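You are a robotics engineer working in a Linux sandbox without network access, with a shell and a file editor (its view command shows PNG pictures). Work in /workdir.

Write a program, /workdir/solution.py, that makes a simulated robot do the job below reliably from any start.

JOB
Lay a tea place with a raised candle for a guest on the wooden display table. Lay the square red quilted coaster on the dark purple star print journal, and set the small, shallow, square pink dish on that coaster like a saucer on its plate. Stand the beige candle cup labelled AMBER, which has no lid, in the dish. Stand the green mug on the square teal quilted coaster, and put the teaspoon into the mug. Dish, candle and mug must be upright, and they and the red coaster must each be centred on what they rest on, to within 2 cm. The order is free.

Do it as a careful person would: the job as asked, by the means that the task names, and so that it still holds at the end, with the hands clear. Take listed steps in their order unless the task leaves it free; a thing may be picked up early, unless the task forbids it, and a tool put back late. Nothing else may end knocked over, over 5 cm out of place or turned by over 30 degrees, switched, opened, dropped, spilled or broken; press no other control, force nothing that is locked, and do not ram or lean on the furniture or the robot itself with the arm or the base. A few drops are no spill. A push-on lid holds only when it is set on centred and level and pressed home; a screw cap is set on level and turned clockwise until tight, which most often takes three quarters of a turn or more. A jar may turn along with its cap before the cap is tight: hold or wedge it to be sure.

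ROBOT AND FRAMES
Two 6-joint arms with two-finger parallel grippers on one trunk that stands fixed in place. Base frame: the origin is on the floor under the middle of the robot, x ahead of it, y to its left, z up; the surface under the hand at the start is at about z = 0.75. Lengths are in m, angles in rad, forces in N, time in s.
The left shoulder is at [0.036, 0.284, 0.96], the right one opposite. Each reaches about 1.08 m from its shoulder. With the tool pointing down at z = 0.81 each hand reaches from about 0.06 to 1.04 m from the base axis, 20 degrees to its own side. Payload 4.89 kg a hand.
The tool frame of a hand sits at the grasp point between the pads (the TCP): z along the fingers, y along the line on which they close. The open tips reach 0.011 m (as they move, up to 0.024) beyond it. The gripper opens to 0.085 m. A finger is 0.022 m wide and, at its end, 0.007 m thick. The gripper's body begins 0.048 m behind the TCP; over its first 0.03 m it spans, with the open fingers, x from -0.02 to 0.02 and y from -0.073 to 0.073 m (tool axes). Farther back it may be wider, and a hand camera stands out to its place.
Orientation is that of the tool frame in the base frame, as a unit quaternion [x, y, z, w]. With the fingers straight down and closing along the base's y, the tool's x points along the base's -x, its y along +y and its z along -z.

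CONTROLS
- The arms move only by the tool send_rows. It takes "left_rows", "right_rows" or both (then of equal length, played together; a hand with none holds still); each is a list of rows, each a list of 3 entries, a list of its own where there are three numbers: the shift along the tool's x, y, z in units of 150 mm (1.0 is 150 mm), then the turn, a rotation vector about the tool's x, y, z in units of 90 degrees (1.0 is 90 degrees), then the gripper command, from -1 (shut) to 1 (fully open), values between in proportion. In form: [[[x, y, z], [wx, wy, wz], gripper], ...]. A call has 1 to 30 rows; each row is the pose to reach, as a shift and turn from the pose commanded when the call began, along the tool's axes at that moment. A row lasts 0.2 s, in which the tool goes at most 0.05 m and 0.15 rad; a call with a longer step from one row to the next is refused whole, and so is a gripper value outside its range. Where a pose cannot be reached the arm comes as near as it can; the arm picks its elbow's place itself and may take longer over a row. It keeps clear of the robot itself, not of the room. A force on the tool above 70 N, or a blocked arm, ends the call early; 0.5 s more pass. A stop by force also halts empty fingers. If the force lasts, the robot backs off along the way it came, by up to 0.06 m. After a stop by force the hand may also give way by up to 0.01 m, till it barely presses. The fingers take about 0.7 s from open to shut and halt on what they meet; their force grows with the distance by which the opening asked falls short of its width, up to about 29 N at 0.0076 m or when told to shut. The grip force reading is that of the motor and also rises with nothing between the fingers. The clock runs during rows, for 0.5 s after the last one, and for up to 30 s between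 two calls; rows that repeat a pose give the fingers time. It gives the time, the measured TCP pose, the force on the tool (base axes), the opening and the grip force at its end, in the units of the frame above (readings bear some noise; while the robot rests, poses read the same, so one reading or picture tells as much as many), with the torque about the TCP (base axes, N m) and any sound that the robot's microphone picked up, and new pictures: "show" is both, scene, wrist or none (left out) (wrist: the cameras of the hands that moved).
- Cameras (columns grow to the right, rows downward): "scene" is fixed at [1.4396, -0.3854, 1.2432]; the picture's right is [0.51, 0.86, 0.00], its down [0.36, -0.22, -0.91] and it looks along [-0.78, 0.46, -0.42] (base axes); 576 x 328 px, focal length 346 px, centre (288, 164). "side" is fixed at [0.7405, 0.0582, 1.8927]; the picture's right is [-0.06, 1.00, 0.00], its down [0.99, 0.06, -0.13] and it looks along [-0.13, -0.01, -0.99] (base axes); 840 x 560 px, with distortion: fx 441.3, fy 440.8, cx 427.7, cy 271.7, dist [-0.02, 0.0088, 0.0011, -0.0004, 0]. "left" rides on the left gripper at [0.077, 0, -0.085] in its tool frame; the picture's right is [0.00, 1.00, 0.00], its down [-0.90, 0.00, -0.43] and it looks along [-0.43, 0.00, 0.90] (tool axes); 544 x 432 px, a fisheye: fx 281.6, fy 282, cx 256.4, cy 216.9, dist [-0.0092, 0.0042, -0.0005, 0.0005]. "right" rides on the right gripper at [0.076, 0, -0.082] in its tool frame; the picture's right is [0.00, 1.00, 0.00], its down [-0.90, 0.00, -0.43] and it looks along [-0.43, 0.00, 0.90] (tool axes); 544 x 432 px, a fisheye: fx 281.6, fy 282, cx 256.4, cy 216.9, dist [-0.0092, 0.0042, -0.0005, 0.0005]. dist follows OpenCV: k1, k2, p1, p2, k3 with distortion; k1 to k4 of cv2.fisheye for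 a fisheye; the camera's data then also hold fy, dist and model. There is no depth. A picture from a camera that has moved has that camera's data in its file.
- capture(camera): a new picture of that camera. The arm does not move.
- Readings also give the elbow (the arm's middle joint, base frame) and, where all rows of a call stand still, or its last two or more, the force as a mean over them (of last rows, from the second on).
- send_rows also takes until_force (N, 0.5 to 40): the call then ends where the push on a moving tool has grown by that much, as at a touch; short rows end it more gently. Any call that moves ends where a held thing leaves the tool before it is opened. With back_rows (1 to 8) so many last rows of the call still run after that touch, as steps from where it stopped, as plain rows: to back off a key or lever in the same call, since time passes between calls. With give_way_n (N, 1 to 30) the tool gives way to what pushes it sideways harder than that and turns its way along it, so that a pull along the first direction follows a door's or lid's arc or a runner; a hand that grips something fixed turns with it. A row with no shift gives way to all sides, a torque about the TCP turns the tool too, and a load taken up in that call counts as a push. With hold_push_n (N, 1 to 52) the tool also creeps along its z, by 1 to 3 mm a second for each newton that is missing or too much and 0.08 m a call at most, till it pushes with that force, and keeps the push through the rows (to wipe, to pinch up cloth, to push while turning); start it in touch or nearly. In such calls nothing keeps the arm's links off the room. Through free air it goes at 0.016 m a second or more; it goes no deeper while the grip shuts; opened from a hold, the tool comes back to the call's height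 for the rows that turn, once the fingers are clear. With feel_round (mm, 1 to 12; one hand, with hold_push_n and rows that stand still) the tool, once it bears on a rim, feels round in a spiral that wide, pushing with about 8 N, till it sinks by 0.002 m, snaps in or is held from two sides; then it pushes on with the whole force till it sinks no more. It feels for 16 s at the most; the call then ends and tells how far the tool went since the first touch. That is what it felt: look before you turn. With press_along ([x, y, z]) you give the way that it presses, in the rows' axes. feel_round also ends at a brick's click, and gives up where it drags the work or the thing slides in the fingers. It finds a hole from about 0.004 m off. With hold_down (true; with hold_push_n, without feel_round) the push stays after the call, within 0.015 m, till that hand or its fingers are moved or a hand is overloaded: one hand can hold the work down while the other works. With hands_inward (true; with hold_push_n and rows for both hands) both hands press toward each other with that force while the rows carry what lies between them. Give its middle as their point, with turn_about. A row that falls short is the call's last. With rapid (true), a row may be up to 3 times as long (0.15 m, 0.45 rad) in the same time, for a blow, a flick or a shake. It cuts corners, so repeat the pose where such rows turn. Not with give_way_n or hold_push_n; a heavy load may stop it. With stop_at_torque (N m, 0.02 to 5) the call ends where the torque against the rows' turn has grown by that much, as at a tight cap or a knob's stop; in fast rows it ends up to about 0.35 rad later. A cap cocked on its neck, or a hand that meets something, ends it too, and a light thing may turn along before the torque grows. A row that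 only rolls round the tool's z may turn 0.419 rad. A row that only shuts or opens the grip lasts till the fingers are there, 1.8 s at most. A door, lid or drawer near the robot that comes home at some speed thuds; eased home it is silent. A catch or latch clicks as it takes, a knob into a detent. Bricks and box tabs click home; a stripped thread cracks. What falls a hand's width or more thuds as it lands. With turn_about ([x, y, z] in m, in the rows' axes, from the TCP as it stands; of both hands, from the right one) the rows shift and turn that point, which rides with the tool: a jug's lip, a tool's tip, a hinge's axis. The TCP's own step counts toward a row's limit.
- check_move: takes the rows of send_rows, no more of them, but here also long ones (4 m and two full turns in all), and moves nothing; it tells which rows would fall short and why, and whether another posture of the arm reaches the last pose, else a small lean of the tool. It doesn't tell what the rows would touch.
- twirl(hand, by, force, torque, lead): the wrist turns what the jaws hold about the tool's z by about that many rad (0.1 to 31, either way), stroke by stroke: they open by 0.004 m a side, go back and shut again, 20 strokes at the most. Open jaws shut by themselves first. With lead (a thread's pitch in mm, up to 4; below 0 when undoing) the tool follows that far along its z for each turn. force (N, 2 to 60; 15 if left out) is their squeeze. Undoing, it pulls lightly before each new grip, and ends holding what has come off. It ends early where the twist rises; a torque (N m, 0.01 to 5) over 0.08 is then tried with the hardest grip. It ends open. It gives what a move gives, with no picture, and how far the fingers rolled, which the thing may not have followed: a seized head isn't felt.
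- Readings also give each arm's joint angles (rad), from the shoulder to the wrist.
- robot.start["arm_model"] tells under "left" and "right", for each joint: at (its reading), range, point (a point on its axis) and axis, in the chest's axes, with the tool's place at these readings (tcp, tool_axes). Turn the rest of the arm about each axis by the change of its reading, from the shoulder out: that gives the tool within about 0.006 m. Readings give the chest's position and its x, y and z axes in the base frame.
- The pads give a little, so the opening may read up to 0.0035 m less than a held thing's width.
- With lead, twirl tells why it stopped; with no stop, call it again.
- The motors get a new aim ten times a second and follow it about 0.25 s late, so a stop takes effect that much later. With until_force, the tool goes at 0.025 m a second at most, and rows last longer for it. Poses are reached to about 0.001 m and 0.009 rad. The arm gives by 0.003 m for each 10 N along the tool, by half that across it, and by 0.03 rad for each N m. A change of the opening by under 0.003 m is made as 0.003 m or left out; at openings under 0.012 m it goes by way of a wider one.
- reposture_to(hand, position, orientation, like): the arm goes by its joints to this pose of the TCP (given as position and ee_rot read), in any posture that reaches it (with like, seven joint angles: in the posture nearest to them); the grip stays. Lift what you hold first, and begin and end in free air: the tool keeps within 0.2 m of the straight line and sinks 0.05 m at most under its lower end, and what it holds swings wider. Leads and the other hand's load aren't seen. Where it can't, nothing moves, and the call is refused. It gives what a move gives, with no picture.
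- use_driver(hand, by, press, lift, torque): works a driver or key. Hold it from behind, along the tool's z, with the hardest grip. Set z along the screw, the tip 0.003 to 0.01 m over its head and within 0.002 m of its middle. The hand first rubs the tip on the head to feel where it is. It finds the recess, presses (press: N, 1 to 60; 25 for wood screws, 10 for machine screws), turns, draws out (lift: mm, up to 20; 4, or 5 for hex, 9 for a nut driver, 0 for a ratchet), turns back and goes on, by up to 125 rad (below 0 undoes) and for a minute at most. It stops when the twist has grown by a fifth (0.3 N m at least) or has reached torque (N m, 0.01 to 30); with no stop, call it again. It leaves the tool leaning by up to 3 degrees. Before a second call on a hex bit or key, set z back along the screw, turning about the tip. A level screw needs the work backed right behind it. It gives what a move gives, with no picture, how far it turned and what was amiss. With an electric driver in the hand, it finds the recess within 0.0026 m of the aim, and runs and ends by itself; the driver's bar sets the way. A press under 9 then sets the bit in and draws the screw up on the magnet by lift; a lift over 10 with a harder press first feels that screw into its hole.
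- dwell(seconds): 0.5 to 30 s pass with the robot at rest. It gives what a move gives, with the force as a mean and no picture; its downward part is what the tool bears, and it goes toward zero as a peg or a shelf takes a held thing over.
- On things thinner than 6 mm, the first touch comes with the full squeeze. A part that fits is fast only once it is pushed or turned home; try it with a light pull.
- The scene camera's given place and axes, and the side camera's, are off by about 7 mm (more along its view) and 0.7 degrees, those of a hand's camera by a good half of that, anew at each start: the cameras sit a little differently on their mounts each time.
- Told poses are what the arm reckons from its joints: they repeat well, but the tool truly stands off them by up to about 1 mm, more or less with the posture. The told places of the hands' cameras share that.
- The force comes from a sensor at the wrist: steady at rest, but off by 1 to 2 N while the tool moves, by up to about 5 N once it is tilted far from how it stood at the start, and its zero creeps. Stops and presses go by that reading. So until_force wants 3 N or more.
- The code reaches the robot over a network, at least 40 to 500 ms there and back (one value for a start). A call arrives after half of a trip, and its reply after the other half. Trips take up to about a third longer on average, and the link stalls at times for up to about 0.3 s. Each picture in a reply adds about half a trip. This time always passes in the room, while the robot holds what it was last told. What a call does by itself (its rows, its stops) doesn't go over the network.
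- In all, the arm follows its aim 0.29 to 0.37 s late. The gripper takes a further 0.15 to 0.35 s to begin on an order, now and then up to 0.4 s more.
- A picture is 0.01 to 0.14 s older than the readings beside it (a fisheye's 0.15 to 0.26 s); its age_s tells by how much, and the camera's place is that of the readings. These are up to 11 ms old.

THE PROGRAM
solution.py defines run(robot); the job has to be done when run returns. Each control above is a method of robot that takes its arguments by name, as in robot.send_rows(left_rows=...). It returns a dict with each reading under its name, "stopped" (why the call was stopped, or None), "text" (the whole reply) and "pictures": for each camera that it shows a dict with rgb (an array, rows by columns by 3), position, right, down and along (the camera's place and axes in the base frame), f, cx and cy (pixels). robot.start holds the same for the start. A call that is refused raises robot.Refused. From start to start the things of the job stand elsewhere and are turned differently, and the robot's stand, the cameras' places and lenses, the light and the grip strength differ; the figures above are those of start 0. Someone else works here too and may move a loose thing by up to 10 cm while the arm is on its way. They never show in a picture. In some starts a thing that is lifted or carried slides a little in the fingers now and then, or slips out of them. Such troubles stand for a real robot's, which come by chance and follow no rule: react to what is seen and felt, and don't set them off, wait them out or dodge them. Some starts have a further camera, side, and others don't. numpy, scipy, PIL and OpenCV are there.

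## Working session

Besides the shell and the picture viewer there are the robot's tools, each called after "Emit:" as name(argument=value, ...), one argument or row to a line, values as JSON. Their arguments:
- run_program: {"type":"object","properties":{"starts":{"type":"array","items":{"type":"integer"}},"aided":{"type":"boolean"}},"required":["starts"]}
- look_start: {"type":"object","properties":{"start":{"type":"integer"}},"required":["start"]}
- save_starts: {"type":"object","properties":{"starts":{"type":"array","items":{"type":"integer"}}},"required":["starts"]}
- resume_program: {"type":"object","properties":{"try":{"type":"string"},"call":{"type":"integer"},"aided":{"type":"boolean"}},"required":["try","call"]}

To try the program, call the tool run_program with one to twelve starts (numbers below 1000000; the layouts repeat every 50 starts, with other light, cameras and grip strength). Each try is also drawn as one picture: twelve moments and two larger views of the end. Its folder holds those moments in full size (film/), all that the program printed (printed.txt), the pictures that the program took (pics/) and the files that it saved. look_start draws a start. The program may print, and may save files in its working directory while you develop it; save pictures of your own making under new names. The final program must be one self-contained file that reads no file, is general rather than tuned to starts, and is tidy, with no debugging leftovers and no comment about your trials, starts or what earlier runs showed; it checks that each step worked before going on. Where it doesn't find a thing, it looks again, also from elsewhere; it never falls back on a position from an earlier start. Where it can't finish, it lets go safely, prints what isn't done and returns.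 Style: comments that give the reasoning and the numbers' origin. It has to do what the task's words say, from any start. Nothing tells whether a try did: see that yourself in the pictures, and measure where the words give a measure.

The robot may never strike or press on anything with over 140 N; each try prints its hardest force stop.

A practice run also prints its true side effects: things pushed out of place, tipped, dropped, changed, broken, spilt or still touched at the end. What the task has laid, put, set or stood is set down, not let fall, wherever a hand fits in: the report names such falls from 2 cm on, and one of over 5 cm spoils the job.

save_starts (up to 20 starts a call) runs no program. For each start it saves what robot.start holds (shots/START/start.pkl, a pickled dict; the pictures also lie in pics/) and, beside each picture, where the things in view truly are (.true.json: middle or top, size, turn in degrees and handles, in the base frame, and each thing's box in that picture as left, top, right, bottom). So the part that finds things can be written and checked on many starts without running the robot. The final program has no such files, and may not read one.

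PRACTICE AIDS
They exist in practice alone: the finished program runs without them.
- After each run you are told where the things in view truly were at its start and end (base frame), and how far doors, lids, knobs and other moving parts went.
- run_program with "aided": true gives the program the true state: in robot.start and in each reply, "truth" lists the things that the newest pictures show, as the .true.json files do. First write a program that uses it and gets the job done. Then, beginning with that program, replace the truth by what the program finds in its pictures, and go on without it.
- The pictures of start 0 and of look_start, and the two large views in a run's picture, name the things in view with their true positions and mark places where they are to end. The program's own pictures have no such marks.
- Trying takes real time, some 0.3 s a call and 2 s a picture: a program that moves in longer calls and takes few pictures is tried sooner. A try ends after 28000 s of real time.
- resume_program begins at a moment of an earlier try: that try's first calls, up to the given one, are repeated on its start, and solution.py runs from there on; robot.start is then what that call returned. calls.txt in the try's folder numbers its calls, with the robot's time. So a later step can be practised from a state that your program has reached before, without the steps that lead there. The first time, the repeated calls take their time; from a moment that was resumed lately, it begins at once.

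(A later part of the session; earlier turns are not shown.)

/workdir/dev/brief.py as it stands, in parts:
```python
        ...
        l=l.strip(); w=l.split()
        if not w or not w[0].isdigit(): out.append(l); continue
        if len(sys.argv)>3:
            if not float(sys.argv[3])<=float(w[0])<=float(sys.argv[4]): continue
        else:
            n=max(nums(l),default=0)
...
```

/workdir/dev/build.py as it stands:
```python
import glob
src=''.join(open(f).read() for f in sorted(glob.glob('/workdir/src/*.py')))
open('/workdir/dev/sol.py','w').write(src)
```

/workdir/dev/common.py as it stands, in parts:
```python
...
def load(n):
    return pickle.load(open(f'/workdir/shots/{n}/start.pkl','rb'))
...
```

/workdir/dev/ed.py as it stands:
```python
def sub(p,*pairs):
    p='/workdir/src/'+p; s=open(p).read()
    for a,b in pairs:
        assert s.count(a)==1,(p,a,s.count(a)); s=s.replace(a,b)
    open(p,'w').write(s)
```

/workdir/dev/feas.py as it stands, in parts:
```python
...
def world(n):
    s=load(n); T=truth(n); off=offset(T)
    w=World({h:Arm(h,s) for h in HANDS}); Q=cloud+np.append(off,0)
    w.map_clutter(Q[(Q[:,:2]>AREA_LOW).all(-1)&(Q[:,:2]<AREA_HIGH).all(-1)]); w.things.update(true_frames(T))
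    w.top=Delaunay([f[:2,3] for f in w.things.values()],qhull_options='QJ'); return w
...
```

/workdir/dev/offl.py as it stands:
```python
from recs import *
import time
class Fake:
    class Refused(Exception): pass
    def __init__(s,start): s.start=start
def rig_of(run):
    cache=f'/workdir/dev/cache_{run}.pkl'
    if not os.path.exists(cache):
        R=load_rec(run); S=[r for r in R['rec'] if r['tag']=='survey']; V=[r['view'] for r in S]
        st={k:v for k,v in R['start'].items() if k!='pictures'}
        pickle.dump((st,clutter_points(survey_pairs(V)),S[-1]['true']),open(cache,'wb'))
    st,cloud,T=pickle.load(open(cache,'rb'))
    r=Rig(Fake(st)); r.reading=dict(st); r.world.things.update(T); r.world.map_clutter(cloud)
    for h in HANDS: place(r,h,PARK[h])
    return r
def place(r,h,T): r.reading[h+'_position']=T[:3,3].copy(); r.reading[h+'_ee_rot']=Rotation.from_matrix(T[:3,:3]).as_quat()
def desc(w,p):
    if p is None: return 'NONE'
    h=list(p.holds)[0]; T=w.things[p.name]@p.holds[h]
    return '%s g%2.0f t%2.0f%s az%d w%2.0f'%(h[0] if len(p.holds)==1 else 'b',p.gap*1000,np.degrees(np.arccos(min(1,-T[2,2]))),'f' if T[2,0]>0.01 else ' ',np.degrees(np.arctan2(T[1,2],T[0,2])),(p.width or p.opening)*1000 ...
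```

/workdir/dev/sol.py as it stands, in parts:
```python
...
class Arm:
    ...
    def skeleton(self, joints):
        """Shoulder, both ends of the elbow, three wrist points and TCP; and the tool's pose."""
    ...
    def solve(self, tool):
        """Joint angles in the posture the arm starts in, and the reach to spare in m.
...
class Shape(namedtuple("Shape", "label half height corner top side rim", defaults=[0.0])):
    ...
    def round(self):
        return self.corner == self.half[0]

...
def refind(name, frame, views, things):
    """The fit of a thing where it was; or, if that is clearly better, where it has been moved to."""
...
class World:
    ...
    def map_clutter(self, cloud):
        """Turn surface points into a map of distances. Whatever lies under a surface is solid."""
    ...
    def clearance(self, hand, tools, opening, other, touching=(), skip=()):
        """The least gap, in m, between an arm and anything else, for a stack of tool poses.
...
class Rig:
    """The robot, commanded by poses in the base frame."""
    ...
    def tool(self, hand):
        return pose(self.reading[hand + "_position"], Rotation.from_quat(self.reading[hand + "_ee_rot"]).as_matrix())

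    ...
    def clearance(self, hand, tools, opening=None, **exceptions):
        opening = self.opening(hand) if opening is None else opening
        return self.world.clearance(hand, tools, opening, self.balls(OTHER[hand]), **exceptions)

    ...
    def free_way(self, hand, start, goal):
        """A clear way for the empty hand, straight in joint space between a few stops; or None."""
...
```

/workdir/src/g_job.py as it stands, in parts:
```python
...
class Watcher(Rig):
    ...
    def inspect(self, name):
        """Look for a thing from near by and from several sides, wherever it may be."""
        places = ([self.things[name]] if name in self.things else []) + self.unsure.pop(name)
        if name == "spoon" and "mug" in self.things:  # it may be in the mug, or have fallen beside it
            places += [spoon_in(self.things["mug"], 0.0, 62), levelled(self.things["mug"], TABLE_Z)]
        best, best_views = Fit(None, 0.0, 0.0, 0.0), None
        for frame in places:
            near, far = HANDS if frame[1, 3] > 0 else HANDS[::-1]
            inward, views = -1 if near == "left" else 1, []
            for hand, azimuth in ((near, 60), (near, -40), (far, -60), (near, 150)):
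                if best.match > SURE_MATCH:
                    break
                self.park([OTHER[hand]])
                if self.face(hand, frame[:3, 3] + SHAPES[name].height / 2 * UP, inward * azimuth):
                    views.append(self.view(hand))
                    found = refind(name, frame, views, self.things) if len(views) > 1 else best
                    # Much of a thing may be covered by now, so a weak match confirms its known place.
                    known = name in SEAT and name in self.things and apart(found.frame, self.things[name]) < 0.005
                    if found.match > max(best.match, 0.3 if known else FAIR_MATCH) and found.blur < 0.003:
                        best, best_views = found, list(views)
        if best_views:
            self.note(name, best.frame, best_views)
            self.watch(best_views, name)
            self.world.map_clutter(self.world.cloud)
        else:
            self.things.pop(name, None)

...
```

Emit:
run_program(
  starts=[3,12,27,1,19,33],
  aided=true,
)

```text
start 3: the program ran to its end; ended at 597 s after 269 calls; force stops 0; side effects: none; picture: runs/016_start3/film.png
truly, at the start (base frame, m): quilted blossom print coaster middle [0.461, 0.165, 0.752], turned 5.0 degrees; cloth-bound star print journal middle [0.666, 0.2, 0.758], turned -107.0 degrees; pin dish middle [0.918, -0.022, 0.761], turned 156.0 degrees; scented candle middle [1.01, 0.106, 0.794], turned 44.0 degrees; mug middle [0.704, 0.002, 0.797], turned -90.0 degrees; quilted tiger print coaster middle [0.47, 0.0, 0.752], turned -90.0 degrees; teaspoon middle [0.605, -0.259, 0.757], turned -83.0 degrees; folded orange grove print pyjama shorts middle [0.516, 0.449, 0.802], turned -92.0 degrees; folded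 orange grove print pyjama shorts middle [0.511, 0.446, 0.781], turned -90.0 degrees; folded orange grove print pyjama shorts middle [0.506, 0.449, 0.76], turned -92.0 degrees; quilted tiger print clutch middle [0.841, 0.511, 1.034], turned -93.0 degrees
truly, at the end (base frame, m): quilted blossom print coaster middle [0.664, 0.199, 0.768], turned -17.0 degrees; cloth-bound star print journal middle [0.666, 0.2, 0.758], turned -107.0 degrees; pin dish middle [0.665, 0.2, 0.782], turned 163.0 degrees; scented candle middle [0.664, 0.2, 0.819], turned 87.0 degrees; mug middle [0.464, -0.007, 0.802], turned -124.0 degrees; quilted tiger print coaster middle [0.47, 0.0, 0.752], turned -90.0 degrees; teaspoon middle [0.467, 0.025, 0.825], turned -74.0 degrees; folded orange grove print pyjama shorts middle [0.516, 0.449, 0.802], turned -92.0 degrees; folded orange grove print pyjama shorts middle [0.511, 0.446, 0.781], turned -90.0 degrees; folded orange grove print pyjama shorts middle [0.506, 0.449, 0.76], turned -92.0 degrees
truly, parts that move: ticket printer print key slides from 0 (shut) to 2 (open) mm: -0 at the start, -0 to -0 on the way, -0 at the end; ticket printer lid turns from 0 (shut) to 105 (open) degrees: -0 at the start, -0 to -0 on the way, -0 at the end; ticket printer power dial turns from 0 (shut) to 90 (open) degrees: 0 at the start, 0 to 0 on the way, 0 at the end
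'NoneType' object is not subscriptable
pink dish: something has been moved
teaspoon: stopped in row 8 (right hand): the held thing left the tool
left [] t 596

start 12: the program ran to its end; ended at 1007 s after 410 calls; force stops 0; side effects: none; picture: runs/016_start12/film.png
truly, at the start (base frame, m): quilted blossom print coaster middle [0.431, 0.159, 0.752], turned -65.0 degrees; cloth-bound star print journal middle [0.67, 0.19, 0.758], turned -90.0 degrees; pin dish middle [0.857, -0.051, 0.761], turned 9.0 degrees; scented candle middle [1.064, 0.143, 0.794], turned 174.0 degrees; mug middle [0.758, 0.014, 0.797], turned -90.0 degrees; quilted tiger print coaster middle [0.495, -0.055, 0.752], turned 50.0 degrees; teaspoon middle [0.431, -0.32, 0.757], turned 6.0 degrees; ticket roll middle [0.7, -0.1, 0.778], turned -90.0 degrees; thank-you card middle [0.69, -0.25, 0.75], turned -88.0 degrees; folded orange grove print pyjama shorts middle [0.516, 0.449, 0.802], turned -92.0 degrees; folded orange grove print pyjama shorts middle [0.511, 0.446, 0.781], turned -90.0 degrees; thank-you card middle [0.69, -0.36, 0.75], turned -92.0 degrees; folded orange grove print pyjama shorts middle [0.506, 0.449, 0.76], turned -92.0 degrees; quilted tiger print clutch middle [0.841, 0.511, 1.034], turned -93.0 degrees
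truly, at the end (base frame, m): quilted blossom print coaster middle [0.668, 0.191, 0.768], turned -90.0 degrees; cloth-bound star print journal middle [0.67, 0.19, 0.758], turned -90.0 degrees; pin dish middle [0.669, 0.192, 0.782], turned 0.0 degrees; scented candle middle [0.667, 0.193, 0.819], turned -170.0 degrees; mug middle [0.476, -0.135, 0.802], turned -149.0 degrees; quilted tiger print coaster middle [0.486, -0.129, 0.752], turned 49.0 degrees; teaspoon middle [0.487, -0.109, 0.823], turned -69.0 degrees; folded orange grove print pyjama shorts middle [0.516, 0.449, 0.802], turned -92.0 degrees; folded orange grove print pyjama shorts middle [0.511, 0.446, 0.781], turned -90.0 degrees; folded orange grove print pyjama shorts middle [0.506, 0.449, 0.76], turned -92.0 degrees
truly, parts that move: ticket printer print key slides from 0 (shut) to 2 (open) mm: -0 at the start, -0 to -0 on the way, -0 at the end; ticket printer lid turns from 0 (shut) to 105 (open) degrees: -0 at the start, -0 to -0 on the way, -0 at the end; ticket printer power dial turns from 0 (shut) to 90 (open) degrees: 0 at the start, 0 to 0 on the way, 0 at the end
mug: something has been moved
'NoneType' object is not subscriptable
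candle: there is no room to handle it
candle: stopped in row 4 (left hand): the arm was blocked
the left hand has no clear way
candle: the left hand has no clear way
candle: the left hand has no clear way
candle: there is no room to handle it
candle: there is no room to handle it
candle: there is no room to handle it
candle: there is no room to handle it
the right hand has no clear way
candle: the left hand fell short of its goal
left [] t 1006

start 27: the program ran to its end; ended at 1013 s after 438 calls; force stops 0; side effects: none; picture: runs/016_start27/film.png
truly, at the start (base frame, m): quilted blossom print coaster middle [0.439, 0.211, 0.752], turned -14.0 degrees; cloth-bound star print journal middle [0.693, 0.175, 0.758], turned -176.0 degrees; pin dish middle [0.997, -0.018, 0.761], turned -150.0 degrees; scented candle middle [1.073, 0.113, 0.794], turned 40.0 degrees; mug middle [0.82, -0.038, 0.797], turned -90.0 degrees; quilted tiger print coaster middle [0.43, 0.021, 0.752], turned -88.0 degrees; teaspoon middle [0.437, -0.231, 0.757], turned -143.0 degrees; ticket roll middle [0.7, -0.1, 0.778], turned -90.0 degrees; thank-you card middle [0.69, -0.25, 0.75], turned -88.0 degrees; thank-you card middle [0.69, -0.36, 0.75], turned -92.0 degrees; security tag pin middle [0.815, -0.342, 0.765], turned -90.0 degrees; folded orange grove print pyjama shorts middle [0.516, 0.449, 0.802], turned -92.0 degrees; security tag middle [0.815, -0.35, 0.76], turned -90.0 degrees; folded orange grove print pyjama shorts middle [0.511, 0.446, 0.781], turned -90.0 degrees; ticket printer print key middle [0.966, -0.218, 0.842], slid to -0.0 (shut 0.0, open 0.002); embossing press lever middle [0.956, -0.41, 1.013], turned to -0.0 degrees (shut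 0.0, open 58.0)
truly, at the end (base frame, m): quilted blossom print coaster middle [0.695, 0.176, 0.768], turned -86.0 degrees; cloth-bound star print journal middle [0.696, 0.175, 0.758], turned -176.0 degrees; pin dish middle [0.695, 0.178, 0.782], turned -176.0 degrees; scented candle middle [0.696, 0.178, 0.819], turned -1.0 degrees; mug middle [0.425, 0.012, 0.802], turned -121.0 degrees; quilted tiger print coaster middle [0.43, 0.021, 0.752], turned -88.0 degrees; teaspoon middle [0.43, 0.043, 0.823], turned -75.0 degrees; folded orange grove print pyjama shorts middle [0.516, 0.449, 0.802], turned -92.0 degrees; folded orange grove print pyjama shorts middle [0.511, 0.446, 0.781], turned -90.0 degrees; folded orange grove print pyjama shorts middle [0.506, 0.449, 0.76], turned -92.0 degrees
truly, parts that move: ticket printer print key slides from 0 (shut) to 2 (open) mm: -0 at the start, -0 to -0 on the way, -0 at the end; embossing press lever turns from 0 (shut) to 58 (open) degrees: -0 at the start, -0 to -0 on the way, -0 at the end; ticket printer lid turns from 0 (shut) to 105 (open) degrees: -0 at the start, -0 to -0 on the way, -0 at the end; ticket printer power dial turns from 0 (shut) to 90 (open) degrees: 0 at the start, 0 to 0 on the way, 0 at the end
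pink dish: it is not in the fingers
'NoneType' object is not subscriptable
candle: there is no clear way for it
'NoneType' object is not subscriptable
'NoneType' object is not subscriptable
red coaster: there is no room to handle it
red coaster: there is no room to handle it
red coaster: there is no room to handle it
'NoneType' object is not subscriptable
left [] t 1012

start 1: the program ran to its end; ended at 544 s after 212 calls; force stops 0; side effects: none; picture: runs/016_start1/film.png
truly, at the start (base frame, m): quilted blossom print coaster middle [0.513, 0.193, 0.752], turned -142.0 degrees; cloth-bound star print journal middle [0.72, 0.19, 0.758], turned -90.0 degrees; pin dish middle [0.861, -0.034, 0.761], turned -23.0 degrees; scented candle middle [0.902, 0.141, 0.794], turned -107.0 degrees; mug middle [0.645, -0.04, 0.797], turned -90.0 degrees; quilted tiger print coaster middle [0.52, 0.0, 0.752], turned -90.0 degrees; teaspoon middle [0.611, -0.267, 0.757], turned 93.0 degrees; folded orange grove print pyjama shorts middle [0.566, 0.449, 0.802], turned -92.0 degrees; folded orange grove print pyjama shorts middle [0.561, 0.446, 0.781], turned -90.0 degrees; folded orange grove print pyjama shorts middle [0.556, 0.449, 0.76], turned -92.0 degrees
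truly, at the end (base frame, m): quilted blossom print coaster middle [0.718, 0.189, 0.768], turned -59.0 degrees; cloth-bound star print journal middle [0.72, 0.19, 0.758], turned -90.0 degrees; pin dish middle [0.718, 0.189, 0.782], turned 31.0 degrees; scented candle middle [0.717, 0.189, 0.819], turned -121.0 degrees; mug middle [0.52, -0.01, 0.802], turned -93.0 degrees; quilted tiger print coaster middle [0.52, 0.0, 0.752], turned -90.0 degrees; teaspoon middle [0.532, 0.005, 0.821], turned 165.0 degrees; folded orange grove print pyjama shorts middle [0.566, 0.449, 0.802], turned -92.0 degrees; folded orange grove print pyjama shorts middle [0.561, 0.446, 0.781], turned -90.0 degrees; folded orange grove print pyjama shorts middle [0.556, 0.449, 0.76], turned -92.0 degrees
truly, parts that move: ticket printer print key slides from 0 (shut) to 2 (open) mm: -0 at the start, -0 to -0 on the way, -0 at the end; ticket printer lid turns from 0 (shut) to 105 (open) degrees: -0 at the start, -0 to -0 on the way, -0 at the end; ticket printer power dial turns from 0 (shut) to 90 (open) degrees: 0 at the start, 0 to 0 on the way, 0 at the end
left [] t 542

start 19: the program ran to its end; ended at 1086 s after 432 calls; force stops 0; side effects: none; picture: runs/016_start19/film.png
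truly, at the start (base frame, m): quilted blossom print coaster middle [0.315, 0.254, 0.752], turned -68.0 degrees; cloth-bound star print journal middle [0.52, 0.24, 0.758], turned -90.0 degrees; pin dish middle [0.854, 0.01, 0.761], turned 77.0 degrees; scented candle middle [0.89, 0.154, 0.794], turned 178.0 degrees; mug middle [0.585, 0.061, 0.797], turned -90.0 degrees; quilted tiger print coaster middle [0.326, 0.033, 0.752], turned 72.0 degrees; teaspoon middle [0.364, -0.242, 0.757], turned -85.0 degrees; quilted tiger print clutch middle [0.691, 0.561, 1.034], turned -93.0 degrees; ticket roll middle [0.55, -0.05, 0.778], turned -90.0 degrees; folded orange grove print pyjama shorts middle [0.366, 0.499, 0.802], turned -92.0 degrees; quilted tiger print tote bag middle [0.776, 0.568, 1.053], turned -93.0 degrees; folded orange grove print pyjama shorts middle [0.361, 0.496, 0.781], turned -90.0 degrees; thank-you card middle [0.54, -0.2, 0.75], turned -88.0 degrees; folded orange grove print pyjama shorts middle [0.356, 0.499, 0.76], turned -92.0 degrees
truly, at the end (base frame, m): quilted blossom print coaster middle [0.519, 0.241, 0.768], turned -120.0 degrees; cloth-bound star print journal middle [0.52, 0.24, 0.758], turned -90.0 degrees; pin dish middle [0.519, 0.241, 0.782], turned 61.0 degrees; scented candle middle [0.518, 0.242, 0.819], turned 164.0 degrees; mug middle [0.327, 0.01, 0.802], turned -123.0 degrees; quilted tiger print coaster middle [0.332, 0.019, 0.752], turned 73.0 degrees; teaspoon middle [0.325, 0.038, 0.823], turned -46.0 degrees; folded orange grove print pyjama shorts middle [0.366, 0.499, 0.802], turned -92.0 degrees; folded orange grove print pyjama shorts middle [0.361, 0.496, 0.781], turned -90.0 degrees; quilted tiger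 print clutch middle [0.691, 0.561, 1.034], turned -93.0 degrees; folded orange grove print pyjama shorts middle [0.356, 0.499, 0.76], turned -92.0 degrees; gift tag middle [0.51, -0.46, 0.75], turned -90.0 degrees; wrapped lemon print soap bar middle [0.53, -0.59, 0.765], turned -86.0 degrees; thank-you card middle [0.54, -0.31, 0.75], turned -92.0 degrees; gift tag middle [0.59, -0.46, 0.75], turned -87.0 degrees
truly, parts that move: embossing press lever turns from 0 (shut) to 58 (open) degrees: -0 at the start, -0 to -0 on the way, -0 at the end; ticket printer print key slides from 0 (shut) to 2 (open) mm: -0 at the start, -0 to -0 on the way, -0 at the end; ticket printer lid turns from 0 (shut) to 105 (open) degrees: -0 at the start, -0 to -0 on the way, -0 at the end; ticket printer power dial turns from 0 (shut) to 90 (open) degrees: 0 at the start, 0 to 0 on the way, 0 at the end; embossing press ram slides from 0 (shut) to 27 (open) mm: -0 at the start, -0 to -0 on the way, -0 at the end
red coaster: something has been moved
'NoneType' object is not subscriptable
'NoneType' object is not subscriptable
mug: there is no clear way for it
'NoneType' object is not subscriptable
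pink dish: there is no room to handle it
pink dish: there is no room to handle it
pink dish: there is no room to handle it
pink dish: there is no room to handle it
'NoneType' object is not subscriptable
pink dish: there is no room to handle it
pink dish: there is no room to handle it
pink dish: there is no room to handle it
pink dish: there is no room to handle it
'NoneType' object is not subscriptable
left [] t 1085

start 33: the program ran to its end; ended at 534 s after 247 calls; force stops 0; side effects: none; picture: runs/016_start33/film.png
truly, at the start (base frame, m): quilted blossom print coaster middle [0.485, 0.22, 0.752], turned 92.0 degrees; cloth-bound star print journal middle [0.732, 0.202, 0.758], turned -84.0 degrees; pin dish middle [1.013, -0.044, 0.761], turned -96.0 degrees; scented candle middle [0.949, 0.161, 0.794], turned 173.0 degrees; mug middle [0.706, 0.011, 0.797], turned -90.0 degrees; quilted tiger print coaster middle [0.54, 0.021, 0.752], turned -16.0 degrees; teaspoon middle [0.542, -0.241, 0.757], turned -130.0 degrees; ticket roll middle [0.75, -0.1, 0.778], turned -90.0 degrees; thank-you card middle [0.74, -0.25, 0.75], turned -88.0 degrees; thank-you card middle [0.74, -0.36, 0.75], turned -92.0 degrees; folded orange grove print pyjama shorts middle [0.566, 0.449, 0.802], turned -92.0 degrees; security tag pin middle [0.865, -0.342, 0.765], turned -90.0 degrees; folded orange grove print pyjama shorts middle [0.561, 0.446, 0.781], turned -90.0 degrees; quilted tiger print clutch middle [0.891, 0.511, 1.034], turned -93.0 degrees; security tag middle [0.865, -0.35, 0.76], turned -90.0 degrees; folded orange grove print pyjama shorts middle [0.556, 0.449, 0.76], turned -92.0 degrees
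truly, at the end (base frame, m): quilted blossom print coaster middle [0.731, 0.201, 0.768], turned 6.0 degrees; cloth-bound star print journal middle [0.732, 0.202, 0.758], turned -84.0 degrees; pin dish middle [0.731, 0.201, 0.782], turned -84.0 degrees; scented candle middle [0.73, 0.2, 0.819], turned -151.0 degrees; mug middle [0.54, 0.012, 0.802], turned -92.0 degrees; quilted tiger print coaster middle [0.54, 0.021, 0.752], turned -16.0 degrees; teaspoon middle [0.556, 0.029, 0.823], turned 178.0 degrees; folded orange grove print pyjama shorts middle [0.566, 0.449, 0.802], turned -92.0 degrees; folded orange grove print pyjama shorts middle [0.561, 0.446, 0.781], turned -90.0 degrees; folded orange grove print pyjama shorts middle [0.556, 0.449, 0.76], turned -92.0 degrees
truly, parts that move: ticket printer print key slides from 0 (shut) to 2 (open) mm: -0 at the start, -0 to -0 on the way, -0 at the end; ticket printer lid turns from 0 (shut) to 105 (open) degrees: -0 at the start, -0 to -0 on the way, -0 at the end; ticket printer power dial turns from 0 (shut) to 90 (open) degrees: 0 at the start, 0 to 0 on the way, 0 at the end; embossing press lever turns from 0 (shut) to 58 (open) degrees: -0 at the start, -0 to -0 on the way, -0 at the end
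mug: something has been moved
'NoneType' object is not subscriptable
'NoneType' object is not subscriptable
left [] t 534
```

```bash
cd /workdir/dev; grep -h -A12 EXC ../runs/016_start3/log.txt | head -24; python3 - <<'EOF'
s=open('/workdir/dev/brief.py').read()
s=s.replace("if not w or not w[0].isdigit(): out.append(l); continue","if not w or not w[0].isdigit():\n            if 'Error' in l: out.append(l[:60])\n            continue\n        if w[1]=='EXC': continue")
open('/workdir/dev/brief.py','w').write(s)
EOF
python3 brief.py 16 | cut -c1-4200
```

```text
251 EXC 
    ~~~~~~~~~~~~^^^^^^
  File "/workdir/dev/aided.py", line 37, in inspect
    s.tag='inspect '+name; n=len(s.rec); super().inspect(name); s.log('INSPECT',s.err(name),'views',len(s.rec)-n)
                                         ~~~~~~~~~~~~~~~^^^^^^
  File "/workdir/dev/sol.py", line 1428, in inspect
    known = name in SEAT and name in self.things and apart(found.frame, self.things[name]) < 0.005
                                                     ~~~~~^^^^^^^^^^^^^^^^^^^^^^^^^^^^^^^^
  File "/workdir/dev/sol.py", line 565, in apart
    return np.linalg.norm(a[..., :2, 3] - b[..., :2, 3], axis=-1)
                          ~^^^^^^^^^^^^
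TypeError: 'NoneType' object is not subscriptable

== 016_start1
31 NOWAY left from [559.9 326.3 933.6] to [550.0 113.8 903.0] gaps [82.7 46.8] other [360.2 -450.8 1121.2] q [-0.42, 0.19, 0.0, 2.02, 1.82, 0.88, -2.13] | 31 NOWAY left from [559.9 326.3 933.6] to [517.7 -22.3 945.9] gaps [82.7 64.3] other [360.2 -450.8 1121.2] q [-0.42, 0.19, 0.0, 2.02, 1.82, 0.88, -2.13] | 31 NOWAY left from [559.9 326.3 933.6] to [633.0 -74.5 1049.9] gaps [82.7 62.9] other [360.2 -450.8 1121.2] q [-0.42, 0.19, 0.0, 2.02, 1.82, 0.88, -2.13] | 78 SURVEY unsure ['candle', 'dish', 'spoon'] | 115 NOWAY left from [764.0 218.0 1001.7] to [765.5 -14.0 956.3] gaps [61.4 39.4] other [360.1 -448.7 1121.9] q [-0.02, 0.41, 0.0, 1.63, 2.45, 1.24, -0.64] | 141 INSPECT spoon[-0.4 3.3] yaw1 views 2 | 141 PLAN red on journal left+right g18 t0 w162 | 233 PLAN mug on teal right g28 t0 w78 | 264 lower None | 296 PLAN dish on red right g10 t0 w80 | 321 lower None | 360 PLAN candle on dish right g30 t30 w68 | 387 lower None | 440 NOWAY left from [659.7 229.0 1010.3] to [621.4 69.0 953.3] gaps [54.8 44.6] other [360.4 -449.8 1120.0] q [0.0, 0.25, 0.0, 1.69, 2.07, 1.35, -1.03] | 454 PLAN spoon on mug right g28 t0 w8 | 505 held spoon [-5.1 2.3 1.0] tilt 63 66 w[8.8] | 516 lower None | 521 MOVED spoon [3.5 -4.7 -2.1] m1.00 now spoon[-10.7 7.3 -62.0] yaw9 tilt59 | 521 follow spoon[-10.7 7.3 -62.0] yaw9 tilt59 m1.00 b1.0 NOT OK | 534 INSPECT spoon[-12.6 0.9 -62.0] yaw-7 tilt59 views 2 | 542 END left [] failures {'red': 0, 'mug': 0, 'dish': 0, 'candle': 0, 'spoon': 0}
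== 016_start3
91 SURVEY unsure ['candle', 'dish'] | 132 PLAN red on None left g18 t0 w70 | 163 MOVED red [-1.1 -11.0] m0.88 now red[2.1 0.4] | 163 follow red[2.1 0.4] m0.88 b0.4 NOT OK | 163 PLAN red on journal left+right g11 t0 w162 | 228 support journal[2.2 0.0] m0.52 b0.5 | TypeError: 'NoneType' object is not subscriptable | 251 TROUBLE 'NoneType' object is not subscriptable | 251 PLAN mug on teal left g29 t0 w78 | 265 follow mug[2.7 1.4] yaw-3 m0.69 b0.2 | 273 lower None | 305 follow mug[2.6 1.0] yaw-3 m0.70 b0.2 | 305 PLAN dish on red right g11 t15f w80 | 319 MOVED spoon [-8.6 -5.7] m0.83 now spoon[7.1 5.8] | 319 STALE spoon[7.1 5.8] m0.83 b2.5 | 319 TROUBLE pink dish: something has been moved | 330 PLAN spoon on mug right g32 t0 w8 | 361 STOP stopped in row 8 (right hand): the held thing left the tool; the commanded pose is now the measured one | 361 ASIDE | 361 WIDTH [0.0] | 366 MOVED spoon [11.9 -11.1] m0.97 now spoon[-0.6 3.4 -4.0] yaw1 tilt18 | 366 follow spoon[-0.6 3.4 -4.0] yaw1 tilt18 m0.97 b0.8 NOT OK | 366 TROUBLE teaspoon: stopped in row 8 (right hand): the held thing left the tool | 376 INSPECT spoon[-0.4 2.8 -4.0] tilt18 views 2 | 376 PLAN dish on red right g13 t15 w4 | 399 lower None | 420 seat dish[2.6 -0.9 0.1] sl1 | 433 PLAN candle on dish left g18 t40 w68 | 456 lower None | 518 PLAN spoon on mug left g32 t0 w8 | 535 follow spoon[0.9 2.3 -4.0] yaw1 tilt18 m0.88 b0.5 | 570 lower None | 574 follow spoon[1.0 -2.5 -65.9] yaw2 tilt67 m0.00 binf | 596 END left [] failures {'red': 0, 'mug': 0, 'dish': 1, 'candle': 0, 'spoon': 1}
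== 016_start12
100 SURVEY unsure ['candle', 'dish'] | 145 PLAN red on journal left+right g23 t0 w162 | 186 STALE teal[-9.6 -74.9] yaw-1 m0.00 b0.3 | 191 STALE teal[-9.6 -74.9] yaw-1 m0.00 b0.5 | 196 STALE teal[-9.6 -74.9] yaw-1 m0.00 b0.5 | 200 STALE teal[-9.6 -74.9] yaw-1 m0.00 b0.6 | 205 STALE teal[-9.6 -74.9] yaw-1 m0.00 b0.8 | 210 STALE teal[-9.6 -74.9] yaw-1 m0.00 b1.4 | 215 STALE teal[-9.6 -74.9] yaw-1 m0.00 b2.4 | 215 support journal[1.0 -2.1] m0.52 b0.6 | 229 STALE teal[-9.6 -74.9] yaw-1 m0.00 b1.0 | 229 PLAN mug on teal right g29 t0 w78 | 250 MOVED teal [-9.1 -77.5] m0.89 now teal[-0.5 2.6] | 250 follow mug[-0.5 0.8] yaw-3 m0.72 b0.2 NOT OK | 250 TROUBLE mug: something has been moved | TypeError: 'NoneType' object is not subscriptable | 258 TROUBLE 'NoneType' object is not subscriptable | 258 PLAN dish on red right g10 t0 w80 | 280 lower None | 344 TROUBLE candle: there is no room to handle it | 344 PLAN mug on teal right g29 t0 w78 | 371 lower None | 410 PLAN spoon on mug right g32 t0 w8 | 463 lower None | 468 MOVED spoon [-1.8 5.0 -2.5] m0.81 now spoon[3.4 -8.2 -62.0] yaw1 tilt63 | 468 follow spoon[3.4 -8.2 -62.0] yaw1 tilt63 m0.81 b1.0 NOT OK | 482 PLAN candle on dish left g-4 t67 w68 | 505 STOP stopped in row 4 (left hand): the arm was blocked; the commanded pose is now the measured one | 509 TROUBLE candle: stopped in row 4 (left hand): the arm was blocked | 509 NOWAY left from [982.1 144.3 939.9] to [795.5 185.9 991.3] gaps [-2.4 49.0] other [361.1 -450.1 1118.9] q [0.2, 1.08, 0.0, 1.08, 3.32, 1.75, 0.08] | 509 NOWAY left from [982.1 144.3 939.9] to [792.4 138.6 991.3] gaps [-2.4 38.2] other [361.1 -450.1 1118.9] q [0.2, 1.08, 0.0, 1.08, 3.32, 1.75, 0.08] | 509 NOWAY left from [982.1 144.3 939.9] to [360.0 450.0 1120.0] gaps [-2.4 79.5] other [361.1 -450.1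 1118.9] q [0.2, 1.08, 0.0, 1.08, 3.32, 1.75, 0.08] | 509 TROUBLE the left hand has no clear way | 509 PLAN candle on dish left g-5 t67 w68 | 528 NOWAY left from [360.0 448.7 1121.2] to [1018.1 140.1 893.5] gaps [79.6 -1.5] other [361.0 -450.1 1118.9] q [-0.55, -0.54, 0.0, 2.01, 1.47, 1.58, -0.55] | 528 TROUBLE candle: the left hand has no clear way | 528 PLAN candle on dish left g-5 t67 w68 | 531 NOWAY left from [360.0 448.7 1121.2] to [1018.1 140.1 893.5] gaps [79.6 -1.5] other [361.0 -450.1 1118.9] q [-0.55, -0.54, 0.0, 2.01, 1.47, 1.58, -0.55] | 531 TROUBLE candle: the left hand has no clear way | 629 SURVEY unsure ['candle', 'spoon'] | 668 INSPECT candle[-1.8 -2.8] views 2 | 686 MAKE ROOM | 686 TROUBLE candle: there is no room to handle it | 686 MAKE ROOM | 686 TROUBLE candle: there is no room to handle it | 686 MAKE ROOM | 686 TROUBLE candle: there is no room to handle it | 686 MAKE ROOM | 686 TROUBLE candle: there is no room to handle it | 783 SURVEY candle[-1.8 -2.8] unsure ['candle', 'spoon'] | 783 NOWAY right from [744.0 154.9 903.6] to [360.0 -450.0 1120.0] gaps [46.8 87.7] other [359.7 450.6 1118.3] q [0.73, 1.04, 0.0, 0.89, 2.3, 2.28, 1.03] | 783 TROUBLE the right hand has no clear way | 783 NOWAY right from [744.0 154.9 903.6] to [482.6 -306.8 987.3] gaps [46.8 60.2] other [359.7 450.6 1118.3] q [0.73, 1.04, 0.0, 0.89, 2.3, 2.28, 1.03] | 827 PLAN candle on dish left g1 t61f w68 | 854 lower None | 893 ASIDE | 912 TROUBLE candle: the left hand fell short of its goal | 922 PLAN candle on dish left g30 t0 w68 | 946 lower None | 1006 END left [] failures {'red': 0, 'mug': 1, 'dish': 0, 'candle': 9, 'spoon': 0}
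== 016_start19
101 SURVEY unsure ['candle', 'dish'] | 160 INSPECT dish[-0.2 -2.0] views 4 | 169 NOWAY left from [621.1 195.3 991.0] to [878.0 72.1 932.2] gaps [56.4 33.1] other [359.7 -448.5 1120.3] q [0.11, 0.18, 0.0, 2.22, 3.18, 1.46, -0.1] | 188 PLAN red on None left g17 t0 w70 | 213 MOVED red [-17.8 -23.1] m0.85 now red[1.4 -1.6] | 213 STALE teal[6.6 -14.4] yaw1 m0.18 b1.0 | 213 follow red[1.4 -1.6] m0.85 b0.2 NOT OK | 213 PLAN red on None left g18 t0 w70 | 223 STALE teal[6.6 -14.4] yaw1 m0.20 b0.9 | 225 STALE teal[6.6 -14.4] yaw1 m0.17 b0.8 | 241 STALE teal[6.6 -14.4] yaw1 m0.21 b0.9 | 241 PLAN red on journal left+right g17 t0 w162 | 252 STALE teal[6.6 -14.4] yaw1 m0.00 b13.4 | 259 MOVED teal [6.6 -15.5] m0.83 now teal[-0.0 1.1] | 259 TROUBLE red coaster: something has been moved | TypeError: 'NoneType' object is not subscriptable | 269 TROUBLE 'NoneType' object is not subscriptable | TypeError: 'NoneType' object is not subscriptable | 273 TROUBLE 'NoneType' object is not subscriptable | 273 PLAN mug on teal left g26 t55 w78 | 295 lower None | 298 ASIDE | 320 TROUBLE mug: there is no clear way for it | TypeError: 'NoneType' object is not subscriptable | 325 TROUBLE 'NoneType' object is not subscriptable | 325 PLAN red on journal left+right g24 t0 w162 | 382 support journal[0.7 -1.3] m0.54 b0.6 | 394 TROUBLE pink dish: there is no room to handle it | 394 PLAN mug on teal left g23 t15 w78 | 430 lower None | 489 PLAN spoon on mug right g32 t0 w8 | 538 lower None | 543 MOVED spoon [1.0 5.7 -2.3] m0.92 now spoon[1.4 -8.5 -62.0] yaw12 tilt63 | 543 follow spoon[1.4 -8.5 -62.0] yaw12 tilt63 m0.92 b1.0 NOT OK | 558 MAKE ROOM | 558 PUT AWAY candle | 558 PLAN candle on None right g24 t40f w68 | 586 lower None | 605 follow candle[-0.9 0.3] m0.47 b0.2 | 605 put away True | 605 TROUBLE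 pink dish: there is no room to handle it | 605 MAKE ROOM | 605 TROUBLE pink dish: there is no room to handle it | 605 MAKE ROOM | 605 TROUBLE pink dish: there is no room to handle it | 717 SURVEY unsure ['candle', 'dish', 'spoon'] | TypeError: 'NoneType' object is not subscriptable | 756 TROUBLE 'NoneType' object is not subscriptable | 774 MAKE ROOM | 774 TROUBLE pink dish: there is no room to handle it | 774 MAKE ROOM | 774 TROUBLE pink dish: there is no room to handle it | 774 MAKE ROOM | 774 TROUBLE pink dish: there is no room to handle it | 774 MAKE ROOM | 774 TROUBLE pink dish: there is no room to handle it | 893 SURVEY unsure ['dish', 'spoon'] | TypeError: 'NoneType' object is not subscriptable | 925 TROUBLE 'NoneType' object is not subscriptable | 935 PLAN dish on red right g12 t0 w4 | 960 lower None | 998 PLAN candle on dish right g27 t15 w68 | 1023 lower None | 1049 support dish[0.4 -0.2] m0.58 b0.2 | 1063 follow candle[-0.2 1.1 0.1] m0.32 b0.2 NOT OK | 1085 END left [] failures {'red': 1, 'mug': 1, 'dish': 8, 'candle': 0, 'spoon': 0}
== 016_start27
97 SURVEY unsure ['candle', 'dish'] | 144 PLAN red on journal left+right g24 t0 w162 | 234 PLAN mug on teal right g29 t0 w78 | 264 lower None | 303 PLAN dish on red right g13 t30 w4 | 327 lower None | 329 WIDTH [0.0] | 333 MOVED dish [-68.5 -21.7] m0.97 now dish[-0.3 -1.3] | 333 follow dish[-0.3 -1.3] m0.97 b0.2 NOT OK | 333 TROUBLE pink dish: it is not in the fingers | TypeError: 'NoneType' object is not subscriptable | 337 TROUBLE 'NoneType' object is not subscriptable | 337 PLAN spoon on mug right g32 t0 w8 | 389 lower None | 394 follow spoon[0.8 -5.1 -63.6] yaw-2 tilt63 m0.00 binf | 410 PLAN dish on red right g12 t0 w4 | 435 lower None | 471 PLAN candle on dish left g-1 t67f w68 | 502 lower None | 520 STALE red[-34.1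 19.7] yaw-4 m0.00 binf | 520 STALE dish[-35.1 19.9] yaw-5 m0.00 binf | 524 STALE red[-42.1 21.7 -13.0] yaw-3 tilt15 m0.00 binf | 524 STALE dish[-106.1 57.9 -21.0] yaw-8 tilt15 m0.00 binf | 527 STALE red[-42.1 21.7 -13.0] yaw-3 tilt15 m0.01 b7.4 | 527 STALE dish[-106.1 57.9 -21.0] yaw-8 tilt15 m0.00 b20.0 | 531 STALE red[-42.1 21.7 -13.0] yaw-3 tilt15 m0.00 b20.0 | 531 STALE dish[-106.1 57.9 -21.0] yaw-8 tilt15 m0.40 b2.1 | 534 STALE red[-42.1 21.7 -13.0] yaw-3 tilt15 m0.06 b2.1 | 534 STALE dish[-106.1 57.9 -21.0] yaw-8 tilt15 m0.04 b1.1 | 542 MOVED dish [-101.7 54.5 -9.3] m0.65 now dish[-4.3 3.4 -11.7] tilt15 | 542 STALE red[-42.1 21.7 -13.0] yaw-3 tilt15 m0.06 b0.8 | 548 support dish[-4.3 3.4 -11.7] tilt15 m0.65 b0.8 | 548 ASIDE | 566 lower [28.8] | 570 MOVED candle [30.4 -6.3] m0.65 now candle[-0.6 -0.3] | 570 STALE red[-41.1 21.7 -13.0] yaw-3 tilt15 m0.00 b1.6 | 570 follow candle[-0.6 -0.3] m0.65 b0.2 NOT OK | 570 TROUBLE candle: there is no clear way for it | TypeError: 'NoneType' object is not subscriptable | 577 TROUBLE 'NoneType' object is not subscriptable | 586 STALE red[-41.1 21.7 -13.0] yaw-3 tilt15 m0.05 b0.4 | 586 PLAN dish on red right g12 t17 w4 | 603 STALE red[-41.1 21.7 -13.0] yaw-3 tilt15 m0.03 b0.8 | 606 STALE red[-41.1 21.7 -13.0] yaw-3 tilt15 m0.31 b1.4 | 606 follow dish[-3.7 0.3 -11.7] tilt15 m0.96 b0.2 | 613 lower None | 620 seat dish[-2.4 1.7 -10.8] yaw-1 tilt15 sl-1 | 620 STALE red[-40.1 21.7] yaw-5 m0.05 b3.0 | 623 seat dish[-2.0 1.2 -7.5] tilt10 sl-1 | 623 STALE red[-40.1 21.7] yaw-5 m0.03 b1.5 | 626 seat dish[-1.0 1.6 -3.8] yaw-1 tilt5 sl-1 | 626 MOVED red [-40.0 22.1] m0.84 now red[-0.1 -0.4] | 630 seat dish[-0.9 1.5 -3.9] yaw-1 tilt5 sl-1 | TypeError: 'NoneType' object is not subscriptable | 656 TROUBLE 'NoneType' object is not subscriptable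 | 656 TROUBLE red coaster: there is no room to handle it | 656 MAKE ROOM | 656 PUT AWAY candle | 656 PLAN candle on None right g29 t30f w68 | 682 lower None | 701 put away True | 701 TROUBLE red coaster: there is no room to handle it | 701 MAKE ROOM | 701 PUT AWAY dish | 701 PLAN dish on None left g7 t0 w4 | 730 lower None | 764 put away True | 764 TROUBLE red coaster: there is no room to handle it | 764 PLAN red on None left g24 t0 w70 | 799 MOVED red [6.7 -0.4 -16.0] m0.87 now red[0.4 -0.9] tilt7 | 799 follow red[0.4 -0.9] tilt7 m0.87 b0.3 NOT OK | 799 PLAN red on journal left+right g19 t0 w162 | 841 held red [-1.0 0.2 9.0] tilt 7 0 w[161.0] | 846 held red [-1.3 0.2 8.7] tilt 7 0 w[160.8] | 851 held red [-1.2 0.1 8.1] tilt 8 0 w[161.3] | 855 held red [-1.4 -0.3 8.9] tilt 7 0 w[161.4] | TypeError: 'NoneType' object is not subscriptable | 879 TROUBLE 'NoneType' object is not subscriptable | 879 PLAN dish on red left g12 t0 w4 | 902 lower None | 934 PLAN candle on dish left g32 t15 w68 | 958 lower None | 1012 END left [] failures {'red': 3, 'mug': 0, 'dish': 2, 'candle': 1, 'spoon': 0}
== 016_start33
88 SURVEY unsure ['candle', 'dish'] | 131 PLAN red on journal left+right g11 t0 w162 | 202 support journal[1.6 1.0] m0.39 b0.5 | 215 PLAN mug on teal right g29 t0 w78 | 236 STALE mug[-38.7 -52.1] yaw-4 m0.10 b0.2 | 236 follow mug[-38.7 -52.1] yaw-4 m0.10 b0.2 NOT OK | 236 TROUBLE mug: something has been moved | TypeError: 'NoneType' object is not subscriptable | 247 TROUBLE 'NoneType' object is not subscriptable | 247 PLAN dish on red right g14 t38f w4 | 262 STALE mug[-38.7 -52.1] yaw-4 m0.00 binf | 264 STALE mug[-38.7 -52.1] yaw-4 m0.00 binf | 270 lower None | 275 STALE mug[-38.7 -52.1] yaw-4 m0.00 binf | 278 STALE mug[-38.7 -52.1] yaw-4 m0.00 binf | 282 STALE mug[-38.7 -52.1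] yaw-4 m0.00 binf | 284 STALE mug[-38.7 -52.1] yaw-4 m0.00 b2.1 | 287 STALE mug[-38.7 -52.1] yaw-4 m0.00 b1.6 | 289 STALE mug[-38.7 -52.1] yaw-4 m0.03 b1.0 | 292 STALE mug[-38.7 -52.1] yaw-4 m0.01 b1.0 | 303 STALE mug[-38.7 -52.1] yaw-4 m0.14 b0.5 | 303 PLAN candle on dish left g30 t15 w68 | 321 STALE mug[-38.7 -52.1] yaw-4 m0.00 binf | 329 lower None | 336 STALE mug[-38.7 -52.1] yaw-4 m0.00 binf | 338 STALE mug[-38.7 -52.1] yaw-4 m0.00 binf | 341 STALE mug[-38.7 -52.1] yaw-4 m0.00 binf | 343 STALE mug[-38.7 -52.1] yaw-4 m0.00 binf | 347 STALE mug[-38.7 -52.1] yaw-4 m0.04 b0.4 | 349 STALE mug[-38.7 -52.1] yaw-4 m0.05 b0.5 | 352 STALE mug[-38.7 -52.1] yaw-4 m0.03 b1.2 | 354 STALE mug[-38.7 -52.1] yaw-4 m0.00 binf | 356 STALE mug[-38.7 -52.1] yaw-4 m0.00 binf | 358 MOVED mug [-38.6 -50.7] m0.95 now mug[-0.1 -1.3] yaw-1 | TypeError: 'NoneType' object is not subscriptable | 388 TROUBLE 'NoneType' object is not subscriptable | 402 PLAN mug on teal right g28 t0 w78 | 425 lower None | 451 PLAN spoon on mug right g32 t0 w8 | 506 lower None | 510 follow spoon[-4.0 -0.8 -64.3] yaw-1 tilt62 m0.00 binf | 534 END left [] failures {'red': 0, 'mug': 1, 'dish': 0, 'candle': 0, 'spoon': 0}
```

```bash
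cd /workdir/dev; cat > /tmp/e3.py <<'EOF'
from ed import sub
sub('g_job.py',
('''                    found = refind(name, frame, views, self.things) if len(views) > 1 else best
''','''                    if len(views) < 2:  # one picture leaves the distance open
                        continue
                    found = refind(name, frame, views, self.things)
'''))
EOF
PYTHONPATH=. python3 /tmp/e3.py; python3 build.py
cat > t_noway.py <<'EOF'
from offl import *
def rig_from(run,k):
    R=pickle.load(open(f'/workdir/runs/{run}/rec.pkl','rb'))
    hand,goal,reading,things,cloud=pickle.load(open(f'/workdir/runs/{run}/noway{k}.pkl','rb'))
    r=Rig(Fake(R['start'])); r.reading=reading; r.world.things.update(things); r.world.map_clutter(np.float64(cloud)); return r,hand,goal
if __name__=='__main__':
  for f in sorted(glob.glob(f'/workdir/runs/{sys.argv[1]}_*/noway*.pkl')):
    run=f.split('/')[-2]; r,hand,goal=rig_from(run,f[-5]); arm=r.world.arms[hand]
    a,b=arm.solve(np.array([r.tool(hand),goal]))[0]
    P=arm.skeleton(a+np.linspace(0,1,13)[:,None]*(b-a))[1]
    print(run,f[-5],hand,np.round(a,2),np.round(b,2))
    print('   gap',np.round(r.clearance(hand,P)*1000).astype(int),'spare',np.round(arm.solve(P)[1]*1000).astype(int), 'route', r.free_way(hand,r.tool(hand),goal) is not None)
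EOF
OMP_NUM_THREADS=1 python3 t_noway.py 016
```

```text
016_start1 1 left [-0.42  0.19  2.01  1.82  0.88 -2.13] [0.58 0.6  1.48 1.58 2.21 2.31]
   gap [ 83  66  45  44  42  45  27  -2 -28 -27  -8  22  47] spare [120 142 164 186 199 208 217 226 220 197 175 153 131] route False
016_start1 2 left [-0.42  0.19  2.01  1.82  0.88 -2.13] [0.71 0.6  1.29 1.57 1.99 2.27]
   gap [ 83  62  41  56  65  36   3 -29 -25  -2  31  61  64] spare [120 138 157 175 194 212 231 243 226 209 193 178 152] route False
016_start1 3 left [-0.42  0.19  2.01  1.82  0.88 -2.13] [0.67 0.54 1.28 2.11 2.01 0.95]
   gap [ 83  62  40  52  69  40  12 -20 -40  -7  19  50  63] spare [120 139 157 176 195 214 233 241 224 207 190 175 159] route False
016_start12 1 left [0.2  1.08 1.08 3.32 1.75 0.08] [ 0.1   0.5   1.73  3.01  1.45 -0.12]
   gap [ -2  -1   2  -1  -7  -8 -12 -15  -2  -1  11  29  49] spare [115 126 138 151 164 177 191 205 220 235 243 232 221] route False
016_start12 2 left [0.2  1.08 1.08 3.32 1.75 0.08] [0.23 0.54 1.66 2.98 1.67 0.1 ]
   gap [-2 -4 -5 -3  0 -3 -7 -8 -5  2 12 24 38] spare [115 125 136 147 158 170 182 195 208 221 234 237 235] route False
016_start12 3 left [0.2  1.08 1.08 3.32 1.75 0.08] [-0.56 -0.54  2.02  1.47  1.57 -0.56]
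   gap [ -2 -13 -40 -32 -15  -7  26  85  86  87  87  86  79] spare [115 131 149 168 188 209 231 241 225 210 188 139  92] route False
016_start19 1 left [ 0.11  0.18  2.21  3.17  1.46 -0.1 ] [0.39 1.11 0.5  1.69 2.09 1.41]
   gap [56 59 40 28 36 46 22  2  0 20 46 49 33] spare [124 152 181 210 238 216 178 143 112  84  60  39  23] route False
```

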